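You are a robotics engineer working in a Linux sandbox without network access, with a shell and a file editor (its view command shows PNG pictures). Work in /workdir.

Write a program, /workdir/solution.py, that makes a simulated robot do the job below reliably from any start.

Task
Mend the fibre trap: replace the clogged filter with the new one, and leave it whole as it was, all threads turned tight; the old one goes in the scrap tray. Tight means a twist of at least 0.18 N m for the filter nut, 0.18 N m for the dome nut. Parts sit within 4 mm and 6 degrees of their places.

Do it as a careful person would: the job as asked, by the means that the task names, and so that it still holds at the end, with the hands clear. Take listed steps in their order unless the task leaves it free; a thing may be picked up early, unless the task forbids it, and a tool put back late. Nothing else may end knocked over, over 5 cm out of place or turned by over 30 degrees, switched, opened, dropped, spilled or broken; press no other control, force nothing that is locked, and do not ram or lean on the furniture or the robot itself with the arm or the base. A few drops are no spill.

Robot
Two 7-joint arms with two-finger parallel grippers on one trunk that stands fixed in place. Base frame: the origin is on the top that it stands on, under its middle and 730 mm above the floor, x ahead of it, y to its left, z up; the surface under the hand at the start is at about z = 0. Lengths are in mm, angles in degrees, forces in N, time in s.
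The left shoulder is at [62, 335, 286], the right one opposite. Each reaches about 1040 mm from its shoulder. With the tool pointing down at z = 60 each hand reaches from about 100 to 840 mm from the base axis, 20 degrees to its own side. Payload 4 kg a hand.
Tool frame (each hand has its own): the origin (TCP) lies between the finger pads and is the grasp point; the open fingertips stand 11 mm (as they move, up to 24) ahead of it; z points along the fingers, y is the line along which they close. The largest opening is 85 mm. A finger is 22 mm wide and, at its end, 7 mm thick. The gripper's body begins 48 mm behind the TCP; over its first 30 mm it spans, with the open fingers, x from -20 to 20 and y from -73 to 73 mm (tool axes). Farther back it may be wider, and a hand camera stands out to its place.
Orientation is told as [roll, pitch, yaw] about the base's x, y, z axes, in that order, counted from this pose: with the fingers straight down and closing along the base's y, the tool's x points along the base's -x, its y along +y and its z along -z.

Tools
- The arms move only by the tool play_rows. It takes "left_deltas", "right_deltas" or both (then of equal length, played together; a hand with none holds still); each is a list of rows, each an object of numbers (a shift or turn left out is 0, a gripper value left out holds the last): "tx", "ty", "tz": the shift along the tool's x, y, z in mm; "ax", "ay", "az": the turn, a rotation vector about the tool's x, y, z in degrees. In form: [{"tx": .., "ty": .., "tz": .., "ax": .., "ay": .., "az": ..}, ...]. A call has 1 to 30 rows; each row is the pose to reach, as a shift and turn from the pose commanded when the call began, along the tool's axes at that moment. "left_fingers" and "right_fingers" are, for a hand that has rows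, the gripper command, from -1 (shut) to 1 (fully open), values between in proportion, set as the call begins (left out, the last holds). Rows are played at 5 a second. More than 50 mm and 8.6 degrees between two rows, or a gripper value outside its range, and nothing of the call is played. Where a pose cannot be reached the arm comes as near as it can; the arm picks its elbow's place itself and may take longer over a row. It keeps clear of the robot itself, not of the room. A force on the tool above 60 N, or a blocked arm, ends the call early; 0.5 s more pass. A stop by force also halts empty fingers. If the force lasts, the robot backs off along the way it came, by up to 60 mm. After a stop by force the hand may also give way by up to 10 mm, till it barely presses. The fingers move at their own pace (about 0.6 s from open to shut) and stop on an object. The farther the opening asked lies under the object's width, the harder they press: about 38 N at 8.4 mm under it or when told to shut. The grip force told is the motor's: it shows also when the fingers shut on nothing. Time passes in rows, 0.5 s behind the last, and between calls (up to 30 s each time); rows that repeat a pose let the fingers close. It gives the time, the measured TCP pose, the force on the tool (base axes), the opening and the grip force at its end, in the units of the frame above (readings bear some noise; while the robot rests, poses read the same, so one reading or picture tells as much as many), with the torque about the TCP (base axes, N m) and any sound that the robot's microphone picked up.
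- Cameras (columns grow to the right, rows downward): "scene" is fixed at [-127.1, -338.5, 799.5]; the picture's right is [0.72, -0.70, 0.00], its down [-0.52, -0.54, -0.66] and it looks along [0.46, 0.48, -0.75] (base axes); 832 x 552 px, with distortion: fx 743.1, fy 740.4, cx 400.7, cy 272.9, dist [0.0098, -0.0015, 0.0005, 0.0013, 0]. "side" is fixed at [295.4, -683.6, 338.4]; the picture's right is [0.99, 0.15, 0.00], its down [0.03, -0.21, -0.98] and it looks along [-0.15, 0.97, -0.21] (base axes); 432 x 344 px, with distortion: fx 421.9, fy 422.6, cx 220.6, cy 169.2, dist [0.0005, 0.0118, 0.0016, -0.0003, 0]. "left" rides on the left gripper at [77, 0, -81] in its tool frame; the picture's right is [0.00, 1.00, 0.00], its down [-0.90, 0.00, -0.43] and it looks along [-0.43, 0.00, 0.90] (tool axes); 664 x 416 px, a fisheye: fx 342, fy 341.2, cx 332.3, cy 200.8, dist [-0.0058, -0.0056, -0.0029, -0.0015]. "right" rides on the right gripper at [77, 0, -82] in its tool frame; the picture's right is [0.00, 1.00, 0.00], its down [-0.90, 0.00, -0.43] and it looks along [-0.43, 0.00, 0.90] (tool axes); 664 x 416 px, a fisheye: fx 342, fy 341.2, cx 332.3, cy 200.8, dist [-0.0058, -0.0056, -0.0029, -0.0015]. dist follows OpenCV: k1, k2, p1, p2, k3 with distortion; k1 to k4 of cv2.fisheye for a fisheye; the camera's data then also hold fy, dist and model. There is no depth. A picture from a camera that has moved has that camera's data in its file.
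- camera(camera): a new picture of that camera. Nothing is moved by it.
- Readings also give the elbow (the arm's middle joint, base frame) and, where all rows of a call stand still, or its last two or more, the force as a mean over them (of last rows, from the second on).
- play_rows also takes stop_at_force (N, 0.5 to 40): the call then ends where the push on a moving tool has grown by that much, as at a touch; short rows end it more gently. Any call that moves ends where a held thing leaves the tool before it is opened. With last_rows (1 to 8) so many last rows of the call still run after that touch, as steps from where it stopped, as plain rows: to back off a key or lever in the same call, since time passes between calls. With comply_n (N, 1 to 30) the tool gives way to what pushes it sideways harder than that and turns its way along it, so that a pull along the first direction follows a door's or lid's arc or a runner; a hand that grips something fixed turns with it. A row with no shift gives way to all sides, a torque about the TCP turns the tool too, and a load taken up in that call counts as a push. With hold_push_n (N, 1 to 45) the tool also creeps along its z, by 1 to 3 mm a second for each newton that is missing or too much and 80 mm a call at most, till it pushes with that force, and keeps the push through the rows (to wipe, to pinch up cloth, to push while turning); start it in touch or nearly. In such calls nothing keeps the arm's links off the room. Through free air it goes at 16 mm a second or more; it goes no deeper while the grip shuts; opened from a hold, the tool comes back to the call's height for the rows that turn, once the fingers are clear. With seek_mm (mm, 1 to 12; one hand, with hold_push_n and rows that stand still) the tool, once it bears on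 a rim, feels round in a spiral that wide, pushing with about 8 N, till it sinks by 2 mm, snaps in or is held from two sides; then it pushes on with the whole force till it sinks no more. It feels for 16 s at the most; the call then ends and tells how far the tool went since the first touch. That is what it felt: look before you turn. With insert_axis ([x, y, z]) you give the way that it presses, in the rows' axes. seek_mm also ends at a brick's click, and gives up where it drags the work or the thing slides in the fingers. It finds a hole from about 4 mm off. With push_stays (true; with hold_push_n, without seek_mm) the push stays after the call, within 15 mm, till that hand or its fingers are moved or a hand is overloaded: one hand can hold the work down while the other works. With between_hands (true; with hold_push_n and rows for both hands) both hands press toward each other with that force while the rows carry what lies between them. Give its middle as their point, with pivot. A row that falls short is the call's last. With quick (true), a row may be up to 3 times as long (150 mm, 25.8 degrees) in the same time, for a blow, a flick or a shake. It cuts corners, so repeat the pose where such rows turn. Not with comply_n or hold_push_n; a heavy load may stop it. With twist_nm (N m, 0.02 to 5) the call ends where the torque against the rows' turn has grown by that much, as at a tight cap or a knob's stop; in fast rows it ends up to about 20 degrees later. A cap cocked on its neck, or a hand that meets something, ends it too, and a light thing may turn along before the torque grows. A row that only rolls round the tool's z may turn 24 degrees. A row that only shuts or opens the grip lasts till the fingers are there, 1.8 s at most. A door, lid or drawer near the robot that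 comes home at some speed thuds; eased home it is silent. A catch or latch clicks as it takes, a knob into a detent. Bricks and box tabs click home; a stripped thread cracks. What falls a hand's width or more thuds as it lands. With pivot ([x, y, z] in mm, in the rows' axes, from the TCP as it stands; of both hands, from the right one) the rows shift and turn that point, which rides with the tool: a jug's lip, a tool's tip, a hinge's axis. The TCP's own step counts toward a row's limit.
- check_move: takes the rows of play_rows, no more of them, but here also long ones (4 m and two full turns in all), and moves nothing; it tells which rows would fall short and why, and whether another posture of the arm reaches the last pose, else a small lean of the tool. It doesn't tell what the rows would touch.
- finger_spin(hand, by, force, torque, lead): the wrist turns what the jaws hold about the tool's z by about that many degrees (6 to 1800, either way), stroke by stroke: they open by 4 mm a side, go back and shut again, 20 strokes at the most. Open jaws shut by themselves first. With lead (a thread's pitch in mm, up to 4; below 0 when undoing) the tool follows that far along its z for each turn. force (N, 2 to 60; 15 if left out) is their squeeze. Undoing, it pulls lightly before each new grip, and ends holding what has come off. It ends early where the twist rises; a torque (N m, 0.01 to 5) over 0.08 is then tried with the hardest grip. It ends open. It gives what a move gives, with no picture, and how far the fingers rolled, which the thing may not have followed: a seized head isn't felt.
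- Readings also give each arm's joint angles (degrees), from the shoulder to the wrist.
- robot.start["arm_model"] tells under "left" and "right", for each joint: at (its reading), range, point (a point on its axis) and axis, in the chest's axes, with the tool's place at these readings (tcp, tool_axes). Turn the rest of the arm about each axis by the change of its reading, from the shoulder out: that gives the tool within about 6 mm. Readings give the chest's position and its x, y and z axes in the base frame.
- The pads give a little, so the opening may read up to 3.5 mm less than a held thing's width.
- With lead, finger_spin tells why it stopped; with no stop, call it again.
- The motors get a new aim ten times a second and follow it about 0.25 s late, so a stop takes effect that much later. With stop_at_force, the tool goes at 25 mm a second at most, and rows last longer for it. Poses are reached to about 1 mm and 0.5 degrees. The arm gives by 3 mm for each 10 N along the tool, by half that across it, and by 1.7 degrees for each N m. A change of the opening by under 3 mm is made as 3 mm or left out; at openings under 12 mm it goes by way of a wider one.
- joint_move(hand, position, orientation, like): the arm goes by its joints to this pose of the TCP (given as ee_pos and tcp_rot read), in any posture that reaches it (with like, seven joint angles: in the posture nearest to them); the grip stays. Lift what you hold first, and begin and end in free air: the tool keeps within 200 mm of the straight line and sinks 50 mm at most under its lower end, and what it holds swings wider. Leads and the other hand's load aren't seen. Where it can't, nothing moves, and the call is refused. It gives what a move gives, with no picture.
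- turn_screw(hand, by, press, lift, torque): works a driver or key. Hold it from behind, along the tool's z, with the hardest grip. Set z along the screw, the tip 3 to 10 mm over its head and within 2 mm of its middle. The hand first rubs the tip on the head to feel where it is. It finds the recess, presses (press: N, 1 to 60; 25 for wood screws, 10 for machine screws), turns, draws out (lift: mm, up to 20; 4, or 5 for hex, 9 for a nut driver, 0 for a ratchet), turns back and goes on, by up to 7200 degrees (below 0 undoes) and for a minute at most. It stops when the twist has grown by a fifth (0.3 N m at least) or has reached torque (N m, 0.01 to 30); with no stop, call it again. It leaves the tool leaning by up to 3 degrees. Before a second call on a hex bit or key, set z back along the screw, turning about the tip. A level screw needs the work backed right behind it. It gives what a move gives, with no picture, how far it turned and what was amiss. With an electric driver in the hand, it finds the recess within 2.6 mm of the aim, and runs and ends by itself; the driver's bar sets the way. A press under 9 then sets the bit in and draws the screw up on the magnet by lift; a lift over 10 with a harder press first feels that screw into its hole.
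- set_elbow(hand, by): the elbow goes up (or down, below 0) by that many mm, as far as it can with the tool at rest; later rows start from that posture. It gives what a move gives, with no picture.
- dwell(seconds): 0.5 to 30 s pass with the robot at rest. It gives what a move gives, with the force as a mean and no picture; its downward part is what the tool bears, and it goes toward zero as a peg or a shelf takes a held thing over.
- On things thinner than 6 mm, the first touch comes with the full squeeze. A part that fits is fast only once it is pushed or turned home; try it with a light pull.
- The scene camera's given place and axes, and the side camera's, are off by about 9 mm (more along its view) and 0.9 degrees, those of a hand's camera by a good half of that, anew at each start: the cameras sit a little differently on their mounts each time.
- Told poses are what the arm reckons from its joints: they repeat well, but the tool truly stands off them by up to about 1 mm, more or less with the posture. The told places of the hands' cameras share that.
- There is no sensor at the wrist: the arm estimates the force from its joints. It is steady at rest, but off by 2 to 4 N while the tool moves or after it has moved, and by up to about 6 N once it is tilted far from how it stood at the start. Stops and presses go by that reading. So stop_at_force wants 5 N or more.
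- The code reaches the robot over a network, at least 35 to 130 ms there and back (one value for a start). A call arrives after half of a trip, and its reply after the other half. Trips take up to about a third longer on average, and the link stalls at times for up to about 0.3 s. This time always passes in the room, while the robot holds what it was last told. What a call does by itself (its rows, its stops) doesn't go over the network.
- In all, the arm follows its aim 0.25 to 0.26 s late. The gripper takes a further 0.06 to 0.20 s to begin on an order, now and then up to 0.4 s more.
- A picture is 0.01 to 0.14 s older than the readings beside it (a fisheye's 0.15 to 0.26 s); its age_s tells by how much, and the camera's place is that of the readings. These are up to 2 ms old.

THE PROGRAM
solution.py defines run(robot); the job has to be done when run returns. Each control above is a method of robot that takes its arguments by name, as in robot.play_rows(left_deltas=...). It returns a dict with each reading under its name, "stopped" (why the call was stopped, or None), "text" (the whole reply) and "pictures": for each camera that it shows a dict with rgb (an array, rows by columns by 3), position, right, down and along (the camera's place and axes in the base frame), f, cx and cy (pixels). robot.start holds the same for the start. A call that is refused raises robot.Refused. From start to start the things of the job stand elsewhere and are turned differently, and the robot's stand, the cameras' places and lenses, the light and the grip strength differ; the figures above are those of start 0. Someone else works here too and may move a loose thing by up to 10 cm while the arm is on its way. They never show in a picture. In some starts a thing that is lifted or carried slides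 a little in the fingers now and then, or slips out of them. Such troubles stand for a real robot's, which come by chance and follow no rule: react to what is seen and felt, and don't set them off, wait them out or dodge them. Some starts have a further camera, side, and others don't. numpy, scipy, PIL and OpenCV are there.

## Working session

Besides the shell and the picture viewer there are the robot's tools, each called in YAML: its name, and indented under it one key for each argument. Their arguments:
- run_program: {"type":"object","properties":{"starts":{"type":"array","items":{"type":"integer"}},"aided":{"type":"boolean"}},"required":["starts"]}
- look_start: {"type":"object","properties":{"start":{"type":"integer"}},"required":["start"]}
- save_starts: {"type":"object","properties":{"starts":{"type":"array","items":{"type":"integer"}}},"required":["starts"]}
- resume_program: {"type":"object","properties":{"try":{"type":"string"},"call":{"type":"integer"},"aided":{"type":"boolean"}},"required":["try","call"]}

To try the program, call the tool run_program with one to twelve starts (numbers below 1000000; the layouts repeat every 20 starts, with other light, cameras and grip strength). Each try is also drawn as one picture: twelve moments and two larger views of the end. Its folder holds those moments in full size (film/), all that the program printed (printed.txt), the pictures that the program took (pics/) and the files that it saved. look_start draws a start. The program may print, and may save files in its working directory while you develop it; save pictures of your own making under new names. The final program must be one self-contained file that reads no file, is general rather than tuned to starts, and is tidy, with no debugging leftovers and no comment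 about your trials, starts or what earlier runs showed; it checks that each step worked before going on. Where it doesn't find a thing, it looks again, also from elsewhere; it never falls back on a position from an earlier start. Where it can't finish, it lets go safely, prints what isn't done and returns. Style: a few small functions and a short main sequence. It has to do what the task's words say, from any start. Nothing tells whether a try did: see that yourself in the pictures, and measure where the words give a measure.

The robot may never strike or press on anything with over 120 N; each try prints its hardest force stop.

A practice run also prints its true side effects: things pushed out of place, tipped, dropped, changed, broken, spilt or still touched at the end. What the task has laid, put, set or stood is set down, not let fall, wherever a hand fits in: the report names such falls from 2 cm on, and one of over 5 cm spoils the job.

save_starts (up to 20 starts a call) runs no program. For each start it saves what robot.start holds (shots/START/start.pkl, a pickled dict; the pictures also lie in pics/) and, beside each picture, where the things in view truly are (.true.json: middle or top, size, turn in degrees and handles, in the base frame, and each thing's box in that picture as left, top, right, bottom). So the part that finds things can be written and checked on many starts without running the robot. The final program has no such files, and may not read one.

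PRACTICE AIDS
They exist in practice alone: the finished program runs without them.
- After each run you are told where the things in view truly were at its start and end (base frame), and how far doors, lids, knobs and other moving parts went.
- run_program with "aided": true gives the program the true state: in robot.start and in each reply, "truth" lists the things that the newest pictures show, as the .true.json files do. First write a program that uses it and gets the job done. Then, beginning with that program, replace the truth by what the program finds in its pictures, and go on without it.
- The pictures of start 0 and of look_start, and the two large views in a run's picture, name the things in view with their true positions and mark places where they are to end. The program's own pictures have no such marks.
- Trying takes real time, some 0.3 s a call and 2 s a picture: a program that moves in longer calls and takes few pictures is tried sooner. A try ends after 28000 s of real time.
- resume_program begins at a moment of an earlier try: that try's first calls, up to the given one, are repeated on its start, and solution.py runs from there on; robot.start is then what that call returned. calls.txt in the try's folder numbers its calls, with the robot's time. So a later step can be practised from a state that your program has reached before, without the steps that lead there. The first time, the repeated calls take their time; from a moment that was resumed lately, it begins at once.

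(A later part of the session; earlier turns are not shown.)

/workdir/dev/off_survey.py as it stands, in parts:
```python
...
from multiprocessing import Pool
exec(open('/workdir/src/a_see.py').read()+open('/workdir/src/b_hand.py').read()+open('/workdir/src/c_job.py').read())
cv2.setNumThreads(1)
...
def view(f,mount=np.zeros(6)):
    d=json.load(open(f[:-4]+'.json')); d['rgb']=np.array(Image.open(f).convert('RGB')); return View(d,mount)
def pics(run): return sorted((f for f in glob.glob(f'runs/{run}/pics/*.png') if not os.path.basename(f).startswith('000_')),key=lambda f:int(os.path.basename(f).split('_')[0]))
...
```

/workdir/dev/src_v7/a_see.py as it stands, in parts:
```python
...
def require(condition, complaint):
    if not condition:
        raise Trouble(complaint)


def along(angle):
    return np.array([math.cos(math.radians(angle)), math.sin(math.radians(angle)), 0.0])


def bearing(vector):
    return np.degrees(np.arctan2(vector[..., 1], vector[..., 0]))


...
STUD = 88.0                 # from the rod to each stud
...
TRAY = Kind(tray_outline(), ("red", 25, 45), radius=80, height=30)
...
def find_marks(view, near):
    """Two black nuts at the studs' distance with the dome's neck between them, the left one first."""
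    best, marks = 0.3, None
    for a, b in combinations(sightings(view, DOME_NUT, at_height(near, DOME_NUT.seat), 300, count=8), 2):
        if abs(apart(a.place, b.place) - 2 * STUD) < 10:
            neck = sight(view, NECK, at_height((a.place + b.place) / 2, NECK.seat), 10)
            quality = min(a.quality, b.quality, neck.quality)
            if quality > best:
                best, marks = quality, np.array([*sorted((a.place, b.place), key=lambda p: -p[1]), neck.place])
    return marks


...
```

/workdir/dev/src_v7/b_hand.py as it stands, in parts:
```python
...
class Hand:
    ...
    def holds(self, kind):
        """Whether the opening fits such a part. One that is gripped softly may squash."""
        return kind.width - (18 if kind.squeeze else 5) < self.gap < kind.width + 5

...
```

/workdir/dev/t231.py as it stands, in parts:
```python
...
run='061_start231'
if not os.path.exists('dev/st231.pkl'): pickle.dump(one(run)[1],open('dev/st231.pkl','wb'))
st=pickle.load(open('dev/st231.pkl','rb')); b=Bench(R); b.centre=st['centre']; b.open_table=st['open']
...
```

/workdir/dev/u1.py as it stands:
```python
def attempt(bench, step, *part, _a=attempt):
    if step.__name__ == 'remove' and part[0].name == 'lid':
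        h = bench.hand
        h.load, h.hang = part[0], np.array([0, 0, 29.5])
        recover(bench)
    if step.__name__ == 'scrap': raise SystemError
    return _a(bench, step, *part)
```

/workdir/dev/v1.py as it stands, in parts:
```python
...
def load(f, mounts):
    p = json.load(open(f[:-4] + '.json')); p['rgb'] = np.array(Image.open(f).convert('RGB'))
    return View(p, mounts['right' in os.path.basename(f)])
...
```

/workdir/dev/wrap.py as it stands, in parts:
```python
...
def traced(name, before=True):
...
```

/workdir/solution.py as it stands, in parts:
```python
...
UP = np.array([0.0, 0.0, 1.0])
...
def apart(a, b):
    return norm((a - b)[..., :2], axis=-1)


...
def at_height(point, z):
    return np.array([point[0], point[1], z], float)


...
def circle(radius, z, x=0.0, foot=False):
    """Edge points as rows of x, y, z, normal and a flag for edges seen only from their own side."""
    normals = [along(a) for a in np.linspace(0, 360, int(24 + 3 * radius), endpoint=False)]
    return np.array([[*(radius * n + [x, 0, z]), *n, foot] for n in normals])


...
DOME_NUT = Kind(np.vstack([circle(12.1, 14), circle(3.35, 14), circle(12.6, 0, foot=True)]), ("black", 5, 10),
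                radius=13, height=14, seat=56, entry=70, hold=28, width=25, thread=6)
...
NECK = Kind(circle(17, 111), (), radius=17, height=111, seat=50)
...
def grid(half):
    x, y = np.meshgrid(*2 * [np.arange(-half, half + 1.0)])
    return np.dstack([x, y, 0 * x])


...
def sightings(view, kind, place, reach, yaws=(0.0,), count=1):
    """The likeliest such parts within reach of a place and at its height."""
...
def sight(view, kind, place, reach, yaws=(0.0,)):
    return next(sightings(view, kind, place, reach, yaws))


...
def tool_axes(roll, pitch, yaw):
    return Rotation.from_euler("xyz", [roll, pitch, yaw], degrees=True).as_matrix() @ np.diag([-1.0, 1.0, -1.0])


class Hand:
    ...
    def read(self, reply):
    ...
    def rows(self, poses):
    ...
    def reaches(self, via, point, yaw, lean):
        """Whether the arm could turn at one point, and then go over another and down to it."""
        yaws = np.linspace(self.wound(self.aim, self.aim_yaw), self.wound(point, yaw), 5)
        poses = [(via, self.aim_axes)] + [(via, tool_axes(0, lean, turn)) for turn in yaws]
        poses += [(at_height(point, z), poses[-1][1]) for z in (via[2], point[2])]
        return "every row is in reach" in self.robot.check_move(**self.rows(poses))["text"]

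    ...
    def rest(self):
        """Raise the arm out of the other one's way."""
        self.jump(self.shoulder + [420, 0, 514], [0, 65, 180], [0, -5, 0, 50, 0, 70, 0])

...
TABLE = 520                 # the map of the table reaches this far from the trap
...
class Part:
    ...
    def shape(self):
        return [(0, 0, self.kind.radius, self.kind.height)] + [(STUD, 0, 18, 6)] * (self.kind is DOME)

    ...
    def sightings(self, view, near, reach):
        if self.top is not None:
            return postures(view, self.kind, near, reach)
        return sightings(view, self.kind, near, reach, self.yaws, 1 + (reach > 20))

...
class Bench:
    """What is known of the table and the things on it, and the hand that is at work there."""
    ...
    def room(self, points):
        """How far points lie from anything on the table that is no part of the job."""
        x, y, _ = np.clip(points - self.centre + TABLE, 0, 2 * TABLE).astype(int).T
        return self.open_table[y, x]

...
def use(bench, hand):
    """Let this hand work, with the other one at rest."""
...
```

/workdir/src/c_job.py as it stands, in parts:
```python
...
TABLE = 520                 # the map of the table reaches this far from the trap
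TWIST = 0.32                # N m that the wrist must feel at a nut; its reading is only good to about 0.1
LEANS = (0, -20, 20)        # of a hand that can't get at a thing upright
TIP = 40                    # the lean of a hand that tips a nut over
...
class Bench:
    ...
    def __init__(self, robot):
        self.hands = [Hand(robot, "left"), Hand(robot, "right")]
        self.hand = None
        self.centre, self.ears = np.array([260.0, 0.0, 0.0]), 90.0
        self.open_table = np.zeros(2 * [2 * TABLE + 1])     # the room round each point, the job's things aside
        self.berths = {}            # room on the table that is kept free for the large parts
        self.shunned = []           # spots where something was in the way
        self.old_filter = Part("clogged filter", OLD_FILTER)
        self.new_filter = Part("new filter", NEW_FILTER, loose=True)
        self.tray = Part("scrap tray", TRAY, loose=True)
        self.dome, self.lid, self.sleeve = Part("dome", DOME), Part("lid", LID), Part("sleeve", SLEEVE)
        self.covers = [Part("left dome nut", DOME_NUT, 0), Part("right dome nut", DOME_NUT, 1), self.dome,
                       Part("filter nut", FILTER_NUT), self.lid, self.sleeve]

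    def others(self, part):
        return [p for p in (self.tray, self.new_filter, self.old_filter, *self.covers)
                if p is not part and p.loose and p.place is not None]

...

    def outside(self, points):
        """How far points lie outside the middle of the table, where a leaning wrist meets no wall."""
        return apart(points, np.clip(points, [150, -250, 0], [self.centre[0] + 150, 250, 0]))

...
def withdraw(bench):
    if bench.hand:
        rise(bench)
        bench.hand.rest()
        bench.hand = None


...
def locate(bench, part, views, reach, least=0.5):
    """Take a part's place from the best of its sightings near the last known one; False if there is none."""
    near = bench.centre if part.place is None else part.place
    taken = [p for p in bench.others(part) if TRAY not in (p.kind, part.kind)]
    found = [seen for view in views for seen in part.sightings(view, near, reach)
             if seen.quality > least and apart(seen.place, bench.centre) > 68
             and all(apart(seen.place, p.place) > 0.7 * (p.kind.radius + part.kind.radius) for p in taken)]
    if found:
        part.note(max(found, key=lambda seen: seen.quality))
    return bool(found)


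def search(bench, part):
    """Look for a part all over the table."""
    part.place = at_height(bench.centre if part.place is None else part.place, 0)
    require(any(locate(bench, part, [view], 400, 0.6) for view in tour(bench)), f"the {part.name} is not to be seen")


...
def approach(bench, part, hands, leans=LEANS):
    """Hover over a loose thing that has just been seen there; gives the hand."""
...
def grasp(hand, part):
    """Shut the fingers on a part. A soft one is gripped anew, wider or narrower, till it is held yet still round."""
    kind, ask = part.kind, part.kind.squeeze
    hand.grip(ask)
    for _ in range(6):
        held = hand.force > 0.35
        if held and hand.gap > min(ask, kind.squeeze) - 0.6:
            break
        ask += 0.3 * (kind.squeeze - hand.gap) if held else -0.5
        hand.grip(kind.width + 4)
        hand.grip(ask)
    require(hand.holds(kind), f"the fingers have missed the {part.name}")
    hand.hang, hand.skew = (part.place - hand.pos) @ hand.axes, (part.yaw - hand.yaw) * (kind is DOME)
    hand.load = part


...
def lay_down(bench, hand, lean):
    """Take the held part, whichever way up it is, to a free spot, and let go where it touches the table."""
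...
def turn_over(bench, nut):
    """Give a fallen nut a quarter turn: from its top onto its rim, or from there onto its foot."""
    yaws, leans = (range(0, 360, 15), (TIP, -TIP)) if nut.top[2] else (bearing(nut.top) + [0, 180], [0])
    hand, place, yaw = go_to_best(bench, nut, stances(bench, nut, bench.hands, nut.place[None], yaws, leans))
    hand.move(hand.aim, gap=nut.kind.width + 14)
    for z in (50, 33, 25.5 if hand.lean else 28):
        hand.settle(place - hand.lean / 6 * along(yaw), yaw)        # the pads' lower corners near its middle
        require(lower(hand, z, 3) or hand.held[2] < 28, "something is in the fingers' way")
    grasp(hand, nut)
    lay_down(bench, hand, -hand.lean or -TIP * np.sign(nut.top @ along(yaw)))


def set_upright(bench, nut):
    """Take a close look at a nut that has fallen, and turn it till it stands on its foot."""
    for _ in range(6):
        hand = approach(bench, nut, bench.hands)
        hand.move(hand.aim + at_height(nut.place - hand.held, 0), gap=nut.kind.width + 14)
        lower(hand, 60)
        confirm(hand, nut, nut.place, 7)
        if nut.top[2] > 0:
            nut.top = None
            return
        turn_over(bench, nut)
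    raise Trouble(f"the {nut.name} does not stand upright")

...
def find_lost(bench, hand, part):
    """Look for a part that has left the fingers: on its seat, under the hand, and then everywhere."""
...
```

View /workdir/dev/m.png

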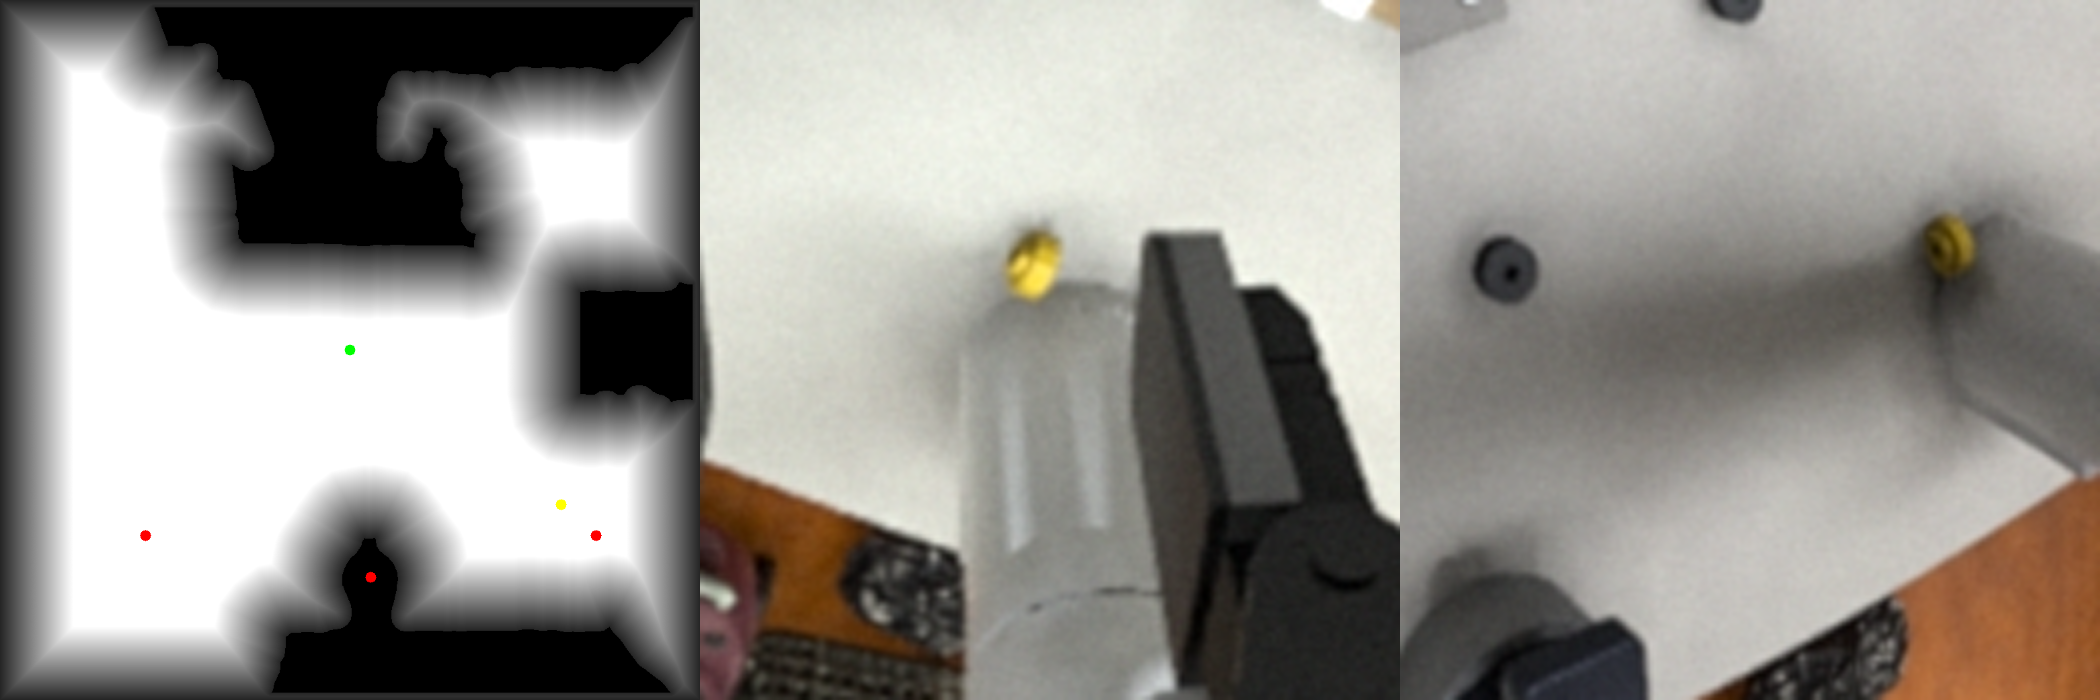

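```bash
cd /workdir && cat > dev/t_line.py <<'E'
exec(open('dev/off_survey.py').read().split("if __name__")[0])
S=pickle.load(open('dev/surveys.pkl','rb')); ims=[]
for run,st in list(S.items())[:20]:
    b=Bench(R); b.centre=st['centre']; b.open_table=st['open']
    G=b.centre+grid(TABLE)[::8,::8]; L=np.linspace(b.centre,G.reshape(-1,3),40)
    ok=(b.room(L.reshape(-1,3)).reshape(40,-1).min(0)>-10).reshape(G.shape[:2])
    im=np.zeros((*ok.shape,3),np.uint8); im[st['open'][::8,::8]>-10]=(60,60,200); im[ok]=(255,255,255); im=cv2.resize(im,(348,348),interpolation=cv2.INTER_NEAREST)
    for p,c in ((st['tray'][0],(0,0,255)),(st['new'],(255,0,0)),(np.array([62,-335,0]),(0,0,0)),(np.array([62,335,0]),(0,0,0)),(b.centre,(0,200,0))):
        q=((p-b.centre+TABLE)/3).astype(int); cv2.circle(im,(int(q[0]),int(q[1])),5,c,-1)
    ims.append(cv2.copyMakeBorder(cv2.rotate(cv2.flip(im,0),cv2.ROTATE_90_COUNTERCLOCKWISE),2,2,2,2,0,value=(0,128,0)))
cv2.imwrite('dev/m.png',np.vstack([np.hstack(ims[i:i+5]) for i in range(0,20,5)]))
E
python3 dev/t_line.py
cat src/[a-z]_*.py > solution.py; cat >> solution.py <<'E'

def run(robot):
    b = Bench(robot); b.centre = np.array([337., 30, 0])
    for h in b.hands: h.rest()
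    for h in b.hands:
        use(b, h)
        for place in ([108, -283, 0.], [112, -273, 0], [118, -263, 0], [125, -250, 0]):
            place = np.array(place); ok = []
            for yaw, lean in product((-90, 90, -135, 45), (0, 20, -20, 40, -40)):
                if h.reaches(at_height(b.centre, 215), place + 22 * UP, yaw, lean): ok.append((yaw, lean))
            print(h.side, place, ok)
        if h.side == 'left':
            for yaw, lean in ((-90, 40), (-90, -40), (90, 40), (90, -40)):
                ax = tool_axes(0, lean, yaw); p = np.array([108, -283, 22.])
                print(yaw, lean, ax[:, 2].round(2), robot.check_move(**h.rows([(at_height(b.centre, 215), ax), (at_height(p, 215), ax), (p, ax)]))['text'][:420])
E
```

```text
(no output)
```

run_program:
  starts: [231]
  aided: true

```text
start 231: the program ran to its end; ended at 38 s after 171 calls; force stops 0; side effects: none; picture: runs/062_start231/film.png
truly, at the start (base frame, mm): new filter middle [354.0, -201.0, 34.0], turned -41.0 degrees; foam sleeve middle [337.0, 30.0, 51.0], turned -90.0 degrees; filter lid middle [337.0, 30.0, 92.0], turned -90.0 degrees; trap dome middle [337.0, 30.0, 106.0], turned -90.0 degrees; filter nut middle [337.0, 30.0, 105.0], turned -90.0 degrees; dome nut middle [337.0, 118.0, 63.0], turned -90.0 degrees; dome nut middle [337.0, -58.0, 63.0], turned -90.0 degrees; scrap tray top [375.0, 255.0, 4.0], turned 92.0 degrees; fibre trap leaflet middle [576.0, -13.0, 133.0], turned -91.0 degrees; scrap tray middle [375.0, 255.0, 15.0], turned 92.0 degrees; clamp bar middle [347.0, -327.0, 21.0], turned 0.0 degrees; clamp bar middle [347.0, -375.0, 21.0], turned 0.0 degrees
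truly, at the end (base frame, mm): new filter middle [354.0, -201.0, 34.0], turned -41.0 degrees; foam sleeve middle [337.0, 30.0, 51.0], turned -90.0 degrees; filter lid middle [337.0, 30.0, 92.0], turned -90.0 degrees; trap dome middle [337.0, 30.0, 106.0], turned -90.0 degrees; filter nut middle [337.0, 30.0, 105.0], turned -90.0 degrees; dome nut middle [337.0, 118.0, 63.0], turned -90.0 degrees; dome nut middle [337.0, -58.0, 63.0], turned -90.0 degrees; scrap tray top [375.0, 255.0, 4.0], turned 92.0 degrees; fibre trap leaflet middle [576.0, -13.0, 133.0], turned -91.0 degrees; scrap tray middle [375.0, 255.0, 15.0], turned 92.0 degrees
left [ 108. -283.    0.] [(-135, -40)]
left [ 112 -273    0] [(-135, -40)]
left [ 118 -263    0] [(-135, -20), (-135, -40), (45, 40)]
left [ 125 -250    0] [(-90, -20), (-90, -40), (90, 40), (-135, -20), (-135, -40), (45, 40)]
-90 40 [-0.    0.64 -0.77] left hand would fall short: row 2, 3 (row 2: joint 6 at its end (1 is at the shoulder); short by 206.0 mm and 1.0 degrees; no clear posture reaches the last pose from here)
-90 -40 [ 0.   -0.64 -0.77] left hand would fall short: row 2, 3 (row 2: the arm would meet the other arm; short by 30.0 mm and 0.0 degrees; no clear posture reaches the last pose from here)
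90 40 [-0.   -0.64 -0.77] left hand would fall short: row 2, 3 (row 2: the arm would meet the other arm; short by 30.0 mm and 0.0 degrees; no clear posture reaches the last pose from here)
90 -40 [ 0.    0.64 -0.77] left hand would fall short: row 2, 3 (row 2: joint 6 at its end (1 is at the shoulder); short by 206.0 mm and 1.0 degrees; no clear posture reaches the last pose from here)
right [ 108. -283.    0.] [(-135, -40)]
right [ 112 -273    0] [(-135, -40), (45, 40)]
right [ 118 -263    0] [(-135, -40), (45, 40)]
right [ 125 -250    0] [(-90, -40), (90, 40), (-135, -40), (45, 40)]
```

View /workdir/dev/m.png

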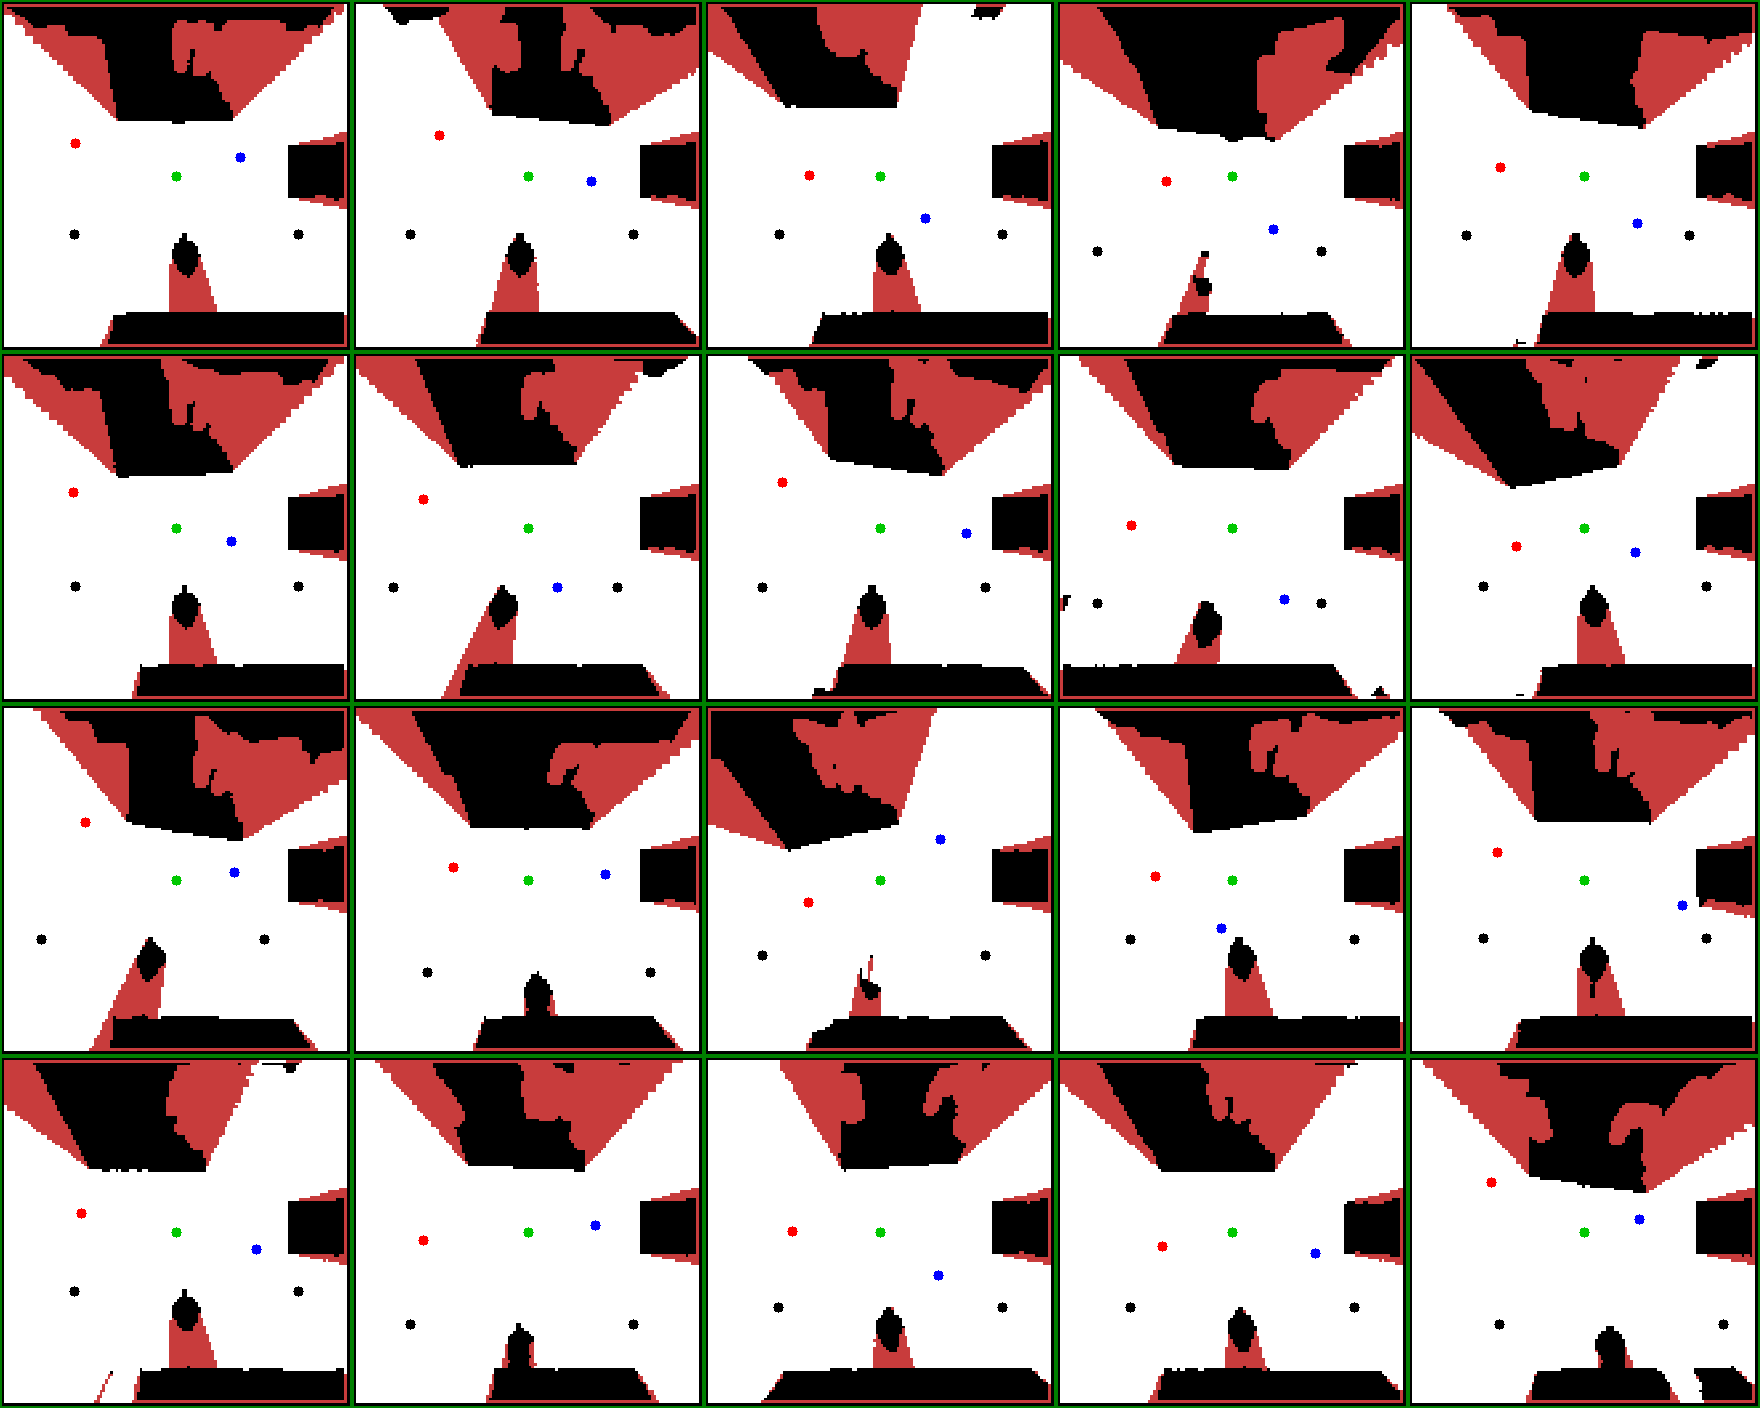

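```bash
cd /workdir && cp dev/final_v7.py solution.py && cat > dev/t_marks.py <<'E'
exec(open('dev/off_survey.py').read().split("if __name__")[0])
np.set_printoptions(precision=2,suppress=True,linewidth=200)
def do(run):
    v=view(pics(run)[0]); out=[]
    for a,b in combinations(sightings(v,DOME_NUT,np.array([260.,0,56]),300,count=8),2):
        d=apart(a.place,b.place)-176
        if abs(d)<20:
            neck=sight(v,NECK,at_height((a.place+b.place)/2,NECK.seat),14)
            q=np.array([a.quality,b.quality,neck.quality])
            out.append((round(q.prod()**(1/3),2),q.round(2),round(float(d),1),round(float(apart(neck.place,(a.place+b.place)/2)),1),a.place[:2].round().tolist(),b.place[:2].round().tolist()))
    return run,sorted(out,key=lambda o:-o[0])
runs=[os.path.basename(r) for r in sorted(glob.glob('runs/04[58]_start*')+glob.glob('runs/05[0568]_start*')+glob.glob('runs/06[01]_start*'))]
with Pool(4) as p: R=p.map(do,runs)
print('best',np.sort([r[1][0][0] for r in R])[:10],'second',np.sort([r[1][1][0] for r in R if len(r[1])>1])[-12:])
for r in R:
    if len(r[1])>1 and r[1][1][0]>0.5 or r[1][0][3]>7: print(r[0],*r[1][:2],sep='\n   ')
E
python3 dev/t_marks.py; grep -n camera runs/061_start231/calls.txt | tail -28 | head -3; ls runs/061_start231/pics/*png | grep -v /000_ | wc -l; grep -c camera runs/061_start231/calls.txt
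```

```text
best [0.63 0.65 0.65 0.66 0.66 0.66 0.67 0.67 0.67 0.67] second [0.56 0.56 0.56 0.56 0.58 0.58 0.58 0.58 0.58 0.58 0.59 0.59]
045_start81
   (np.float64(0.77), array([0.79, 0.77, 0.76]), 2.5, 1.4, [232.0, -114.0], [232.0, 65.0])
   (np.float64(0.51), array([0.79, 0.37, 0.44]), 2.6, 13.7, [232.0, -114.0], [393.0, -190.0])
045_start85
   (np.float64(0.7), array([0.75, 0.7 , 0.65]), -3.4, 4.4, [239.0, -52.0], [237.0, 121.0])
   (np.float64(0.51), array([0.75, 0.39, 0.46]), -16.0, 14.1, [239.0, -52.0], [398.0, -64.0])
045_start88
   (np.float64(0.75), array([0.7 , 0.69, 0.87]), -1.7, 1.8, [292.0, -159.0], [291.0, 15.0])
   (np.float64(0.55), array([0.7 , 0.36, 0.65]), 1.3, 5.6, [292.0, -159.0], [469.0, -171.0])
045_start95
   (np.float64(0.68), array([0.74, 0.77, 0.55]), 1.3, 4.3, [236.0, -59.0], [236.0, 119.0])
   (np.float64(0.51), array([0.74, 0.38, 0.46]), 18.7, 16.5, [236.0, -59.0], [420.0, 4.0])
045_start96
   (np.float64(0.71), array([0.73, 0.71, 0.68]), 1.4, 4.4, [341.0, -114.0], [339.0, 63.0])
   (np.float64(0.54), array([0.73, 0.33, 0.65]), 7.8, 9.0, [341.0, -114.0], [525.0, -126.0])
045_start98
   (np.float64(0.69), array([0.78, 0.71, 0.59]), 6.0, 2.1, [285.0, 122.0], [285.0, -60.0])
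   (np.float64(0.54), array([0.71, 0.34, 0.65]), 11.0, 10.6, [285.0, -60.0], [470.0, -38.0])
048_start107
   (np.float64(0.81), array([0.8 , 0.76, 0.87]), -0.2, 0.4, [238.0, -106.0], [237.0, 70.0])
   (np.float64(0.58), array([0.8 , 0.38, 0.64]), -8.9, 14.9, [238.0, -106.0], [402.0, -137.0])
048_start108
   (np.float64(0.78), array([0.78, 0.7 , 0.87]), 0.3, 1.6, [290.0, -160.0], [291.0, 16.0])
   (np.float64(0.58), array([0.78, 0.36, 0.67]), 1.4, 4.7, [290.0, -160.0], [467.0, -174.0])
050_start128
   (np.float64(0.74), array([0.72, 0.66, 0.83]), 4.3, 0.6, [283.0, -165.0], [284.0, 15.0])
   (np.float64(0.54), array([0.72, 0.35, 0.61]), 6.9, 7.7, [283.0, -165.0], [465.0, -180.0])
050_start131
   (np.float64(0.74), array([0.77, 0.77, 0.69]), 3.7, 3.4, [334.0, 117.0], [336.0, -62.0])
   (np.float64(0.55), array([0.77, 0.33, 0.65]), -1.1, 15.3, [336.0, -62.0], [490.0, -144.0])
050_start132
   (np.float64(0.66), array([0.73, 0.73, 0.53]), -0.8, 4.2, [286.0, 73.0], [286.0, -103.0])
   (np.float64(0.52), array([0.73, 0.35, 0.55]), 5.0, 15.6, [286.0, -103.0], [441.0, -9.0])
050_start136
   (np.float64(0.69), array([0.75, 0.7 , 0.62]), -1.1, 4.7, [341.0, -109.0], [341.0, 66.0])
   (np.float64(0.56), array([0.75, 0.34, 0.7 ]), 7.0, 10.6, [341.0, -109.0], [524.0, -121.0])
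050_start138
   (np.float64(0.69), array([0.78, 0.72, 0.57]), 1.3, 3.6, [295.0, -56.0], [292.0, 121.0])
   (np.float64(0.58), array([0.78, 0.37, 0.66]), 7.7, 14.0, [295.0, -56.0], [477.0, -31.0])
055_start141
   (np.float64(0.78), array([0.8 , 0.75, 0.8 ]), 1.6, 1.2, [229.0, -105.0], [228.0, 72.0])
   (np.float64(0.53), array([0.8 , 0.35, 0.53]), -7.9, 15.0, [229.0, -105.0], [265.0, 59.0])
055_start143
   (np.float64(0.77), array([0.73, 0.75, 0.83]), 0.9, 1.1, [294.0, 14.0], [293.0, -163.0])
   (np.float64(0.56), array([0.75, 0.37, 0.64]), -1.2, 12.8, [293.0, -163.0], [320.0, 9.0])
055_start147
   (np.float64(0.73), array([0.79, 0.74, 0.67]), 3.3, 1.0, [238.0, -111.0], [240.0, 68.0])
   (np.float64(0.58), array([0.79, 0.37, 0.66]), -4.3, 14.9, [238.0, -111.0], [407.0, -145.0])
055_start148
   (np.float64(0.75), array([0.72, 0.69, 0.84]), -2.6, 1.6, [290.0, -160.0], [287.0, 13.0])
   (np.float64(0.58), array([0.72, 0.38, 0.7 ]), -0.8, 5.8, [290.0, -160.0], [465.0, -171.0])
055_start151
   (np.float64(0.71), array([0.73, 0.72, 0.69]), -2.7, 2.3, [341.0, -67.0], [338.0, 106.0])
   (np.float64(0.52), array([0.73, 0.36, 0.53]), -3.3, 17.3, [341.0, -67.0], [495.0, -146.0])
056_start152
   (np.float64(0.67), array([0.8 , 0.74, 0.51]), -0.4, 8.6, [282.0, -110.0], [282.0, 66.0])
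   (np.float64(0.53), array([0.8 , 0.36, 0.52]), 3.3, 10.7, [282.0, -110.0], [434.0, -16.0])
056_start155
   (np.float64(0.68), array([0.76, 0.72, 0.58]), -1.7, 6.7, [237.0, -57.0], [236.0, 117.0])
   (np.float64(0.51), array([0.76, 0.38, 0.47]), 14.4, 15.0, [237.0, -57.0], [417.0, 5.0])
056_start156
   (np.float64(0.72), array([0.74, 0.73, 0.7 ]), 5.0, 2.4, [342.0, 65.0], [341.0, -116.0])
   (np.float64(0.52), array([0.73, 0.31, 0.62]), 11.0, 4.1, [341.0, -116.0], [528.0, -127.0])
056_start158
   (np.float64(0.67), array([0.76, 0.75, 0.52]), 5.2, 2.7, [285.0, -57.0], [285.0, 124.0])
   (np.float64(0.56), array([0.76, 0.37, 0.63]), 12.6, 15.2, [285.0, -57.0], [472.0, -33.0])
056_start171
   (np.float64(0.73), array([0.73, 0.68, 0.78]), -2.2, 1.7, [337.0, -66.0], [336.0, 108.0])
   (np.float64(0.53), array([0.73, 0.34, 0.61]), -4.0, 16.0, [337.0, -66.0], [490.0, -145.0])
056_start178
   (np.float64(0.68), array([0.74, 0.72, 0.58]), -0.5, 3.3, [289.0, -61.0], [286.0, 114.0])
   (np.float64(0.55), array([0.74, 0.36, 0.63]), 5.2, 7.9, [289.0, -61.0], [469.0, -36.0])
058_start207
   (np.float64(0.76), array([0.77, 0.74, 0.77]), -3.5, 1.4, [245.0, -104.0], [245.0, 69.0])
   (np.float64(0.56), array([0.77, 0.37, 0.63]), -12.4, 13.4, [245.0, -104.0], [406.0, -134.0])
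058_start212
   (np.float64(0.67), array([0.78, 0.73, 0.52]), -1.9, 10.1, [290.0, -108.0], [290.0, 66.0])
   (np.float64(0.53), array([0.78, 0.38, 0.52]), 2.8, 9.1, [290.0, -108.0], [443.0, -15.0])
060_start224
   (np.float64(0.79), array([0.81, 0.71, 0.86]), 3.9, 1.0, [236.0, -104.0], [237.0, 76.0])
   (np.float64(0.59), array([0.81, 0.38, 0.67]), -19.1, 13.4, [236.0, -104.0], [391.0, -129.0])
060_start227
   (np.float64(0.75), array([0.78, 0.71, 0.76]), -0.8, 1.7, [241.0, -118.0], [241.0, 57.0])
   (np.float64(0.59), array([0.78, 0.38, 0.68]), -8.7, 12.6, [241.0, -118.0], [405.0, -150.0])
060_start228
   (np.float64(0.75), array([0.75, 0.72, 0.77]), -0.3, 0.5, [286.0, -160.0], [286.0, 16.0])
   (np.float64(0.58), array([0.75, 0.37, 0.71]), -3.0, 14.5, [286.0, -160.0], [314.0, 11.0])
061_start232
   (np.float64(0.66), array([0.7 , 0.69, 0.61]), -1.7, 1.1, [288.0, -104.0], [287.0, 70.0])
   (np.float64(0.54), array([0.7 , 0.39, 0.57]), 3.5, 15.3, [288.0, -104.0], [440.0, -9.0])
061_start235
   (np.float64(0.72), array([0.81, 0.7 , 0.68]), -2.4, 4.8, [240.0, -58.0], [238.0, 116.0])
   (np.float64(0.54), array([0.81, 0.36, 0.53]), 16.0, 16.3, [240.0, -58.0], [422.0, 4.0])
061_start236
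   (np.float64(0.68), array([0.66, 0.63, 0.77]), 11.8, 0.8, [338.0, -119.0], [337.0, 69.0])
   (np.float64(0.52), array([0.66, 0.35, 0.6 ]), -8.8, 10.3, [338.0, -119.0], [505.0, -125.0])
061_start238
   (np.float64(0.65), array([0.76, 0.73, 0.5 ]), -1.0, 4.0, [288.0, -65.0], [286.0, 110.0])
   (np.float64(0.56), array([0.76, 0.37, 0.61]), 5.6, 12.1, [288.0, -65.0], [468.0, -42.0])
830:830 1597.5 s camera
836:836 1605.2 s camera
846:846 1621.7 s camera
110
110
```

```bash
cd /workdir && sed -i 's/round(q.prod()\*\*(1\/3),2)/round(q.min(),2)/; s/NECK.seat),14)/NECK.seat),10)/; s/r\[1\]\[1\]\[0\]>0.5 or r\[1\]\[0\]\[3\]>7/r[1][1][0]>0.42/' dev/t_marks.py && python3 dev/t_marks.py; sed -n 820,832p runs/061_start231/calls.txt; cat dev/u1.py | head -0; grep -n "def turn_over" -A28 src/c_job.py | head -5
```

```text
best [0.5  0.5  0.51 0.52 0.52 0.52 0.52 0.53 0.53 0.55] second [0.37 0.37 0.37 0.37 0.37 0.37 0.37 0.38 0.38 0.38 0.38 0.39]
820 1586.5 s play_rows
821 1588.5 s play_rows
822 1589.6 s dwell
823 1589.7 s camera
824 1591.2 s play_rows
825 1593.5 s play_rows
826 1594.3 s play_rows
827 1595.6 s play_rows
828 1596.4 s play_rows
829 1597.5 s dwell
830 1597.5 s camera
831 1598.4 s play_rows
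832 1599.8 s play_rows
423:def turn_over(bench, nut):
424-    """Give a fallen nut a quarter turn: from its top onto its rim, or from there onto its foot."""
425-    yaws, leans = (range(0, 360, 15), (TIP, -TIP)) if nut.top[2] else (bearing(nut.top) + [0, 180], [0])
426-    hand, place, yaw = go_to_best(bench, nut, stances(bench, nut, bench.hands, nut.place[None], yaws, leans))
427-    hand.move(hand.aim, gap=nut.kind.width + 14)
```

```bash
cd /workdir && python3 - <<'E'
def edit(path, pairs):
    s=open(path).read()
    for a,b in pairs:
        assert s.count(a)==1,(a,s.count(a))
        s=s.replace(a,b)
    open(path,'w').write(s)
edit('src/a_see.py',[('best, marks = 0.3, None','best, marks = 0.44, None'),('- 2 * STUD) < 10:','- 2 * STUD) < 20:')])
edit('src/c_job.py',[
('''TWIST = 0.32 ''','''AHEAD = np.array([260.0, 0.0, 0.0])     # the search for the trap begins round here
TWIST = 0.32 '''),
('self.centre, self.ears = np.array([260.0, 0.0, 0.0]), 90.0','self.centre, self.ears = AHEAD, 90.0'),
('''            hand.rest()
    marks = next(''','''            hand.rest()
    bench.centre = AHEAD
    marks = next('''),
('''    def outside(self, points):''','''    def plausible(self, part, place):
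        """Whether a loose part can be at a place: not in another, nor behind what may only bear a picture of it."""
        taken = [p for p in self.others(part) if TRAY not in (p.kind, part.kind)]
        return (apart(place, self.centre) > 68 and self.room(np.linspace(self.centre, place, 40)).min() > -10
                and all(apart(place, p.place) > 0.7 * (p.kind.radius + part.kind.radius) for p in taken))

    def outside(self, points):'''),
('''    taken = [p for p in bench.others(part) if TRAY not in (p.kind, part.kind)]
    found = [seen for view in views for seen in part.sightings(view, near, reach)
             if seen.quality > least and apart(seen.place, bench.centre) > 68
             and all(apart(seen.place, p.place) > 0.7 * (p.kind.radius + part.kind.radius) for p in taken)]
''','''    found = [seen for view in views for seen in part.sightings(view, near, reach)
             if seen.quality > least and bench.plausible(part, seen.place)]
'''),
('''    part.place = at_height(bench.centre if part.place is None else part.place, 0)
    require(any(locate(bench, part, [view], 400, 0.6) for''','''    part.place = bench.centre
    require(any(locate(bench, part, [view], 480, 0.6) for'''),
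('''    require(hand.holds(kind), f"the fingers have missed the {part.name}")
    hand.hang,''','''    require(hand.holds(kind) if part.top is None else hand.gap > 8, f"the fingers have missed the {part.name}")
    hand.hang,'''),
('''def turn_over(bench, nut):
    """Give a fallen nut a quarter turn: from its top onto its rim, or from there onto its foot."""
    yaws, leans = (range(0, 360, 15), (TIP, -TIP)) if nut.top[2] else (bearing(nut.top) + [0, 180], [0])
''','''def pinch(bench, nut, yaws=range(0, 360, 15), leans=(TIP, -TIP)):
    """Grip a fallen nut with the fingertips; gives the hand."""
'''),
('''    grasp(hand, nut)
    lay_down(bench, hand, -hand.lean or -TIP * np.sign(nut.top @ along(yaw)))
''','''    grasp(hand, nut)
    return hand


def turn_over(bench, nut):
    """Give a fallen nut a quarter turn: from its top onto its rim, or from there onto its foot."""
    hand = pinch(bench, nut) if nut.top[2] else pinch(bench, nut, bearing(nut.top) + [0, 180], [0])
    lay_down(bench, hand, -hand.lean or -TIP * np.sign(nut.top @ along(hand.aim_yaw)))


def draw_out(bench, nut):
    """Move a fallen nut away from the foot of an arm, where only a hand that leans far can get at it."""
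    search(bench, nut)
    hand = pinch(bench, nut)
    lay_down(bench, hand, hand.lean)
'''),
('''    for _ in range(6):
        hand = approach(bench, nut, bench.hands)
''','''    if any(apart(nut.place, hand.shoulder) < 150 for hand in bench.hands):
        draw_out(bench, nut)
    for _ in range(6):
        hand = approach(bench, nut, bench.hands)
'''),
])
import pickle,zlib,numpy as np
st=pickle.load(open('dev/st231.pkl','rb'))
A=lambda x,y:np.array([x,y,0.0])
parts=[(True,np.array([379,258,4.]),0.0),(False,A(337,30),0.0),(True,st['tray'][0],st['tray'][1]),(True,A(179,-42),0.0),(True,A(250,-181),0.0),(True,A(148,121),-60.0),(True,A(110,-160),0.0),(False,A(337,30),90.0),(False,A(337,30),0.0)]
S=dict(step='refit',part='filter nut',centre=st['centre'],ears=st['ears'],berths={},open=st['open'].clip(-12,240).round().astype(np.int16),hand='left',parts=parts,hands=list(zip(st['mounts'],st['marks'])))
open('runs/061_start231/state_828.z','wb').write(zlib.compress(pickle.dumps(S)))
E
cat > dev/u3.py <<'E'
for n in ('pinch', 'draw_out'): traced(n)
def attempt(bench, step, *part, _a=attempt):
    if step.__name__ == 'refit' and part[0].name == 'filter nut':
        find_lost(bench, bench.hand, part[0])
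    if step.__name__ == 'refit' and part[0].name == 'dome': raise SystemError
    return _a(bench, step, *part)
E
awk 'length>120' src/*.py; dev/rb.sh 061_start231 828 dev/u3.py
```

```text
(no output)
```

resume_program:
  try: "061_start231"
  call: 828
  aided: true

```text
start 231: the program ran to its end; ended at 1948 s after 223 calls; force stops 0; side effects: none; picture: runs/063_start231/film.png
truly, at the start (base frame, mm): new filter middle [354.0, -201.0, 34.0], turned -41.0 degrees; foam sleeve middle [337.0, 30.0, 51.0], turned -90.0 degrees; filter lid middle [337.0, 30.0, 92.0], turned -90.0 degrees; trap dome middle [337.0, 30.0, 106.0], turned -90.0 degrees; filter nut middle [337.0, 30.0, 105.0], turned -90.0 degrees; dome nut middle [337.0, 118.0, 63.0], turned -90.0 degrees; dome nut middle [337.0, -58.0, 63.0], turned -90.0 degrees; scrap tray top [375.0, 255.0, 4.0], turned 92.0 degrees; fibre trap leaflet middle [576.0, -13.0, 133.0], turned -91.0 degrees; scrap tray middle [375.0, 255.0, 15.0], turned 92.0 degrees; clamp bar middle [347.0, -327.0, 21.0], turned 0.0 degrees; clamp bar middle [347.0, -375.0, 21.0], turned 0.0 degrees
truly, at the end (base frame, mm): new filter middle [337.0, 30.0, 48.0], turned 158.0 degrees; foam sleeve middle [338.0, 30.0, 51.0], turned -90.0 degrees; filter lid middle [338.0, 30.0, 92.0], turned -90.0 degrees; trap dome middle [148.0, 121.0, 56.0], turned -60.0 degrees; filter nut middle [108.0, -283.0, 13.0], turned 0.0 degrees; dome nut middle [179.0, -42.0, 7.0], turned -7.0 degrees; dome nut middle [250.0, -181.0, 7.0], turned 66.0 degrees; clogged filter middle [379.0, 258.0, 38.0], turned 28.0 degrees; scrap tray top [375.0, 255.0, 4.0], turned 92.0 degrees
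refit: the filter nut is out of reach
refit: the filter nut is out of reach
refit: the filter nut is out of reach
refit: the filter nut is out of reach
refit: the filter nut is out of reach
refit: the filter nut is out of reach
refit: the filter nut is out of reach
refit: the filter nut is out of reach
Not done: refit the filter nut, refit the dome, refit the right dome nut, refit the left dome nut
calls 222 t 1947.5 cpu 31
```

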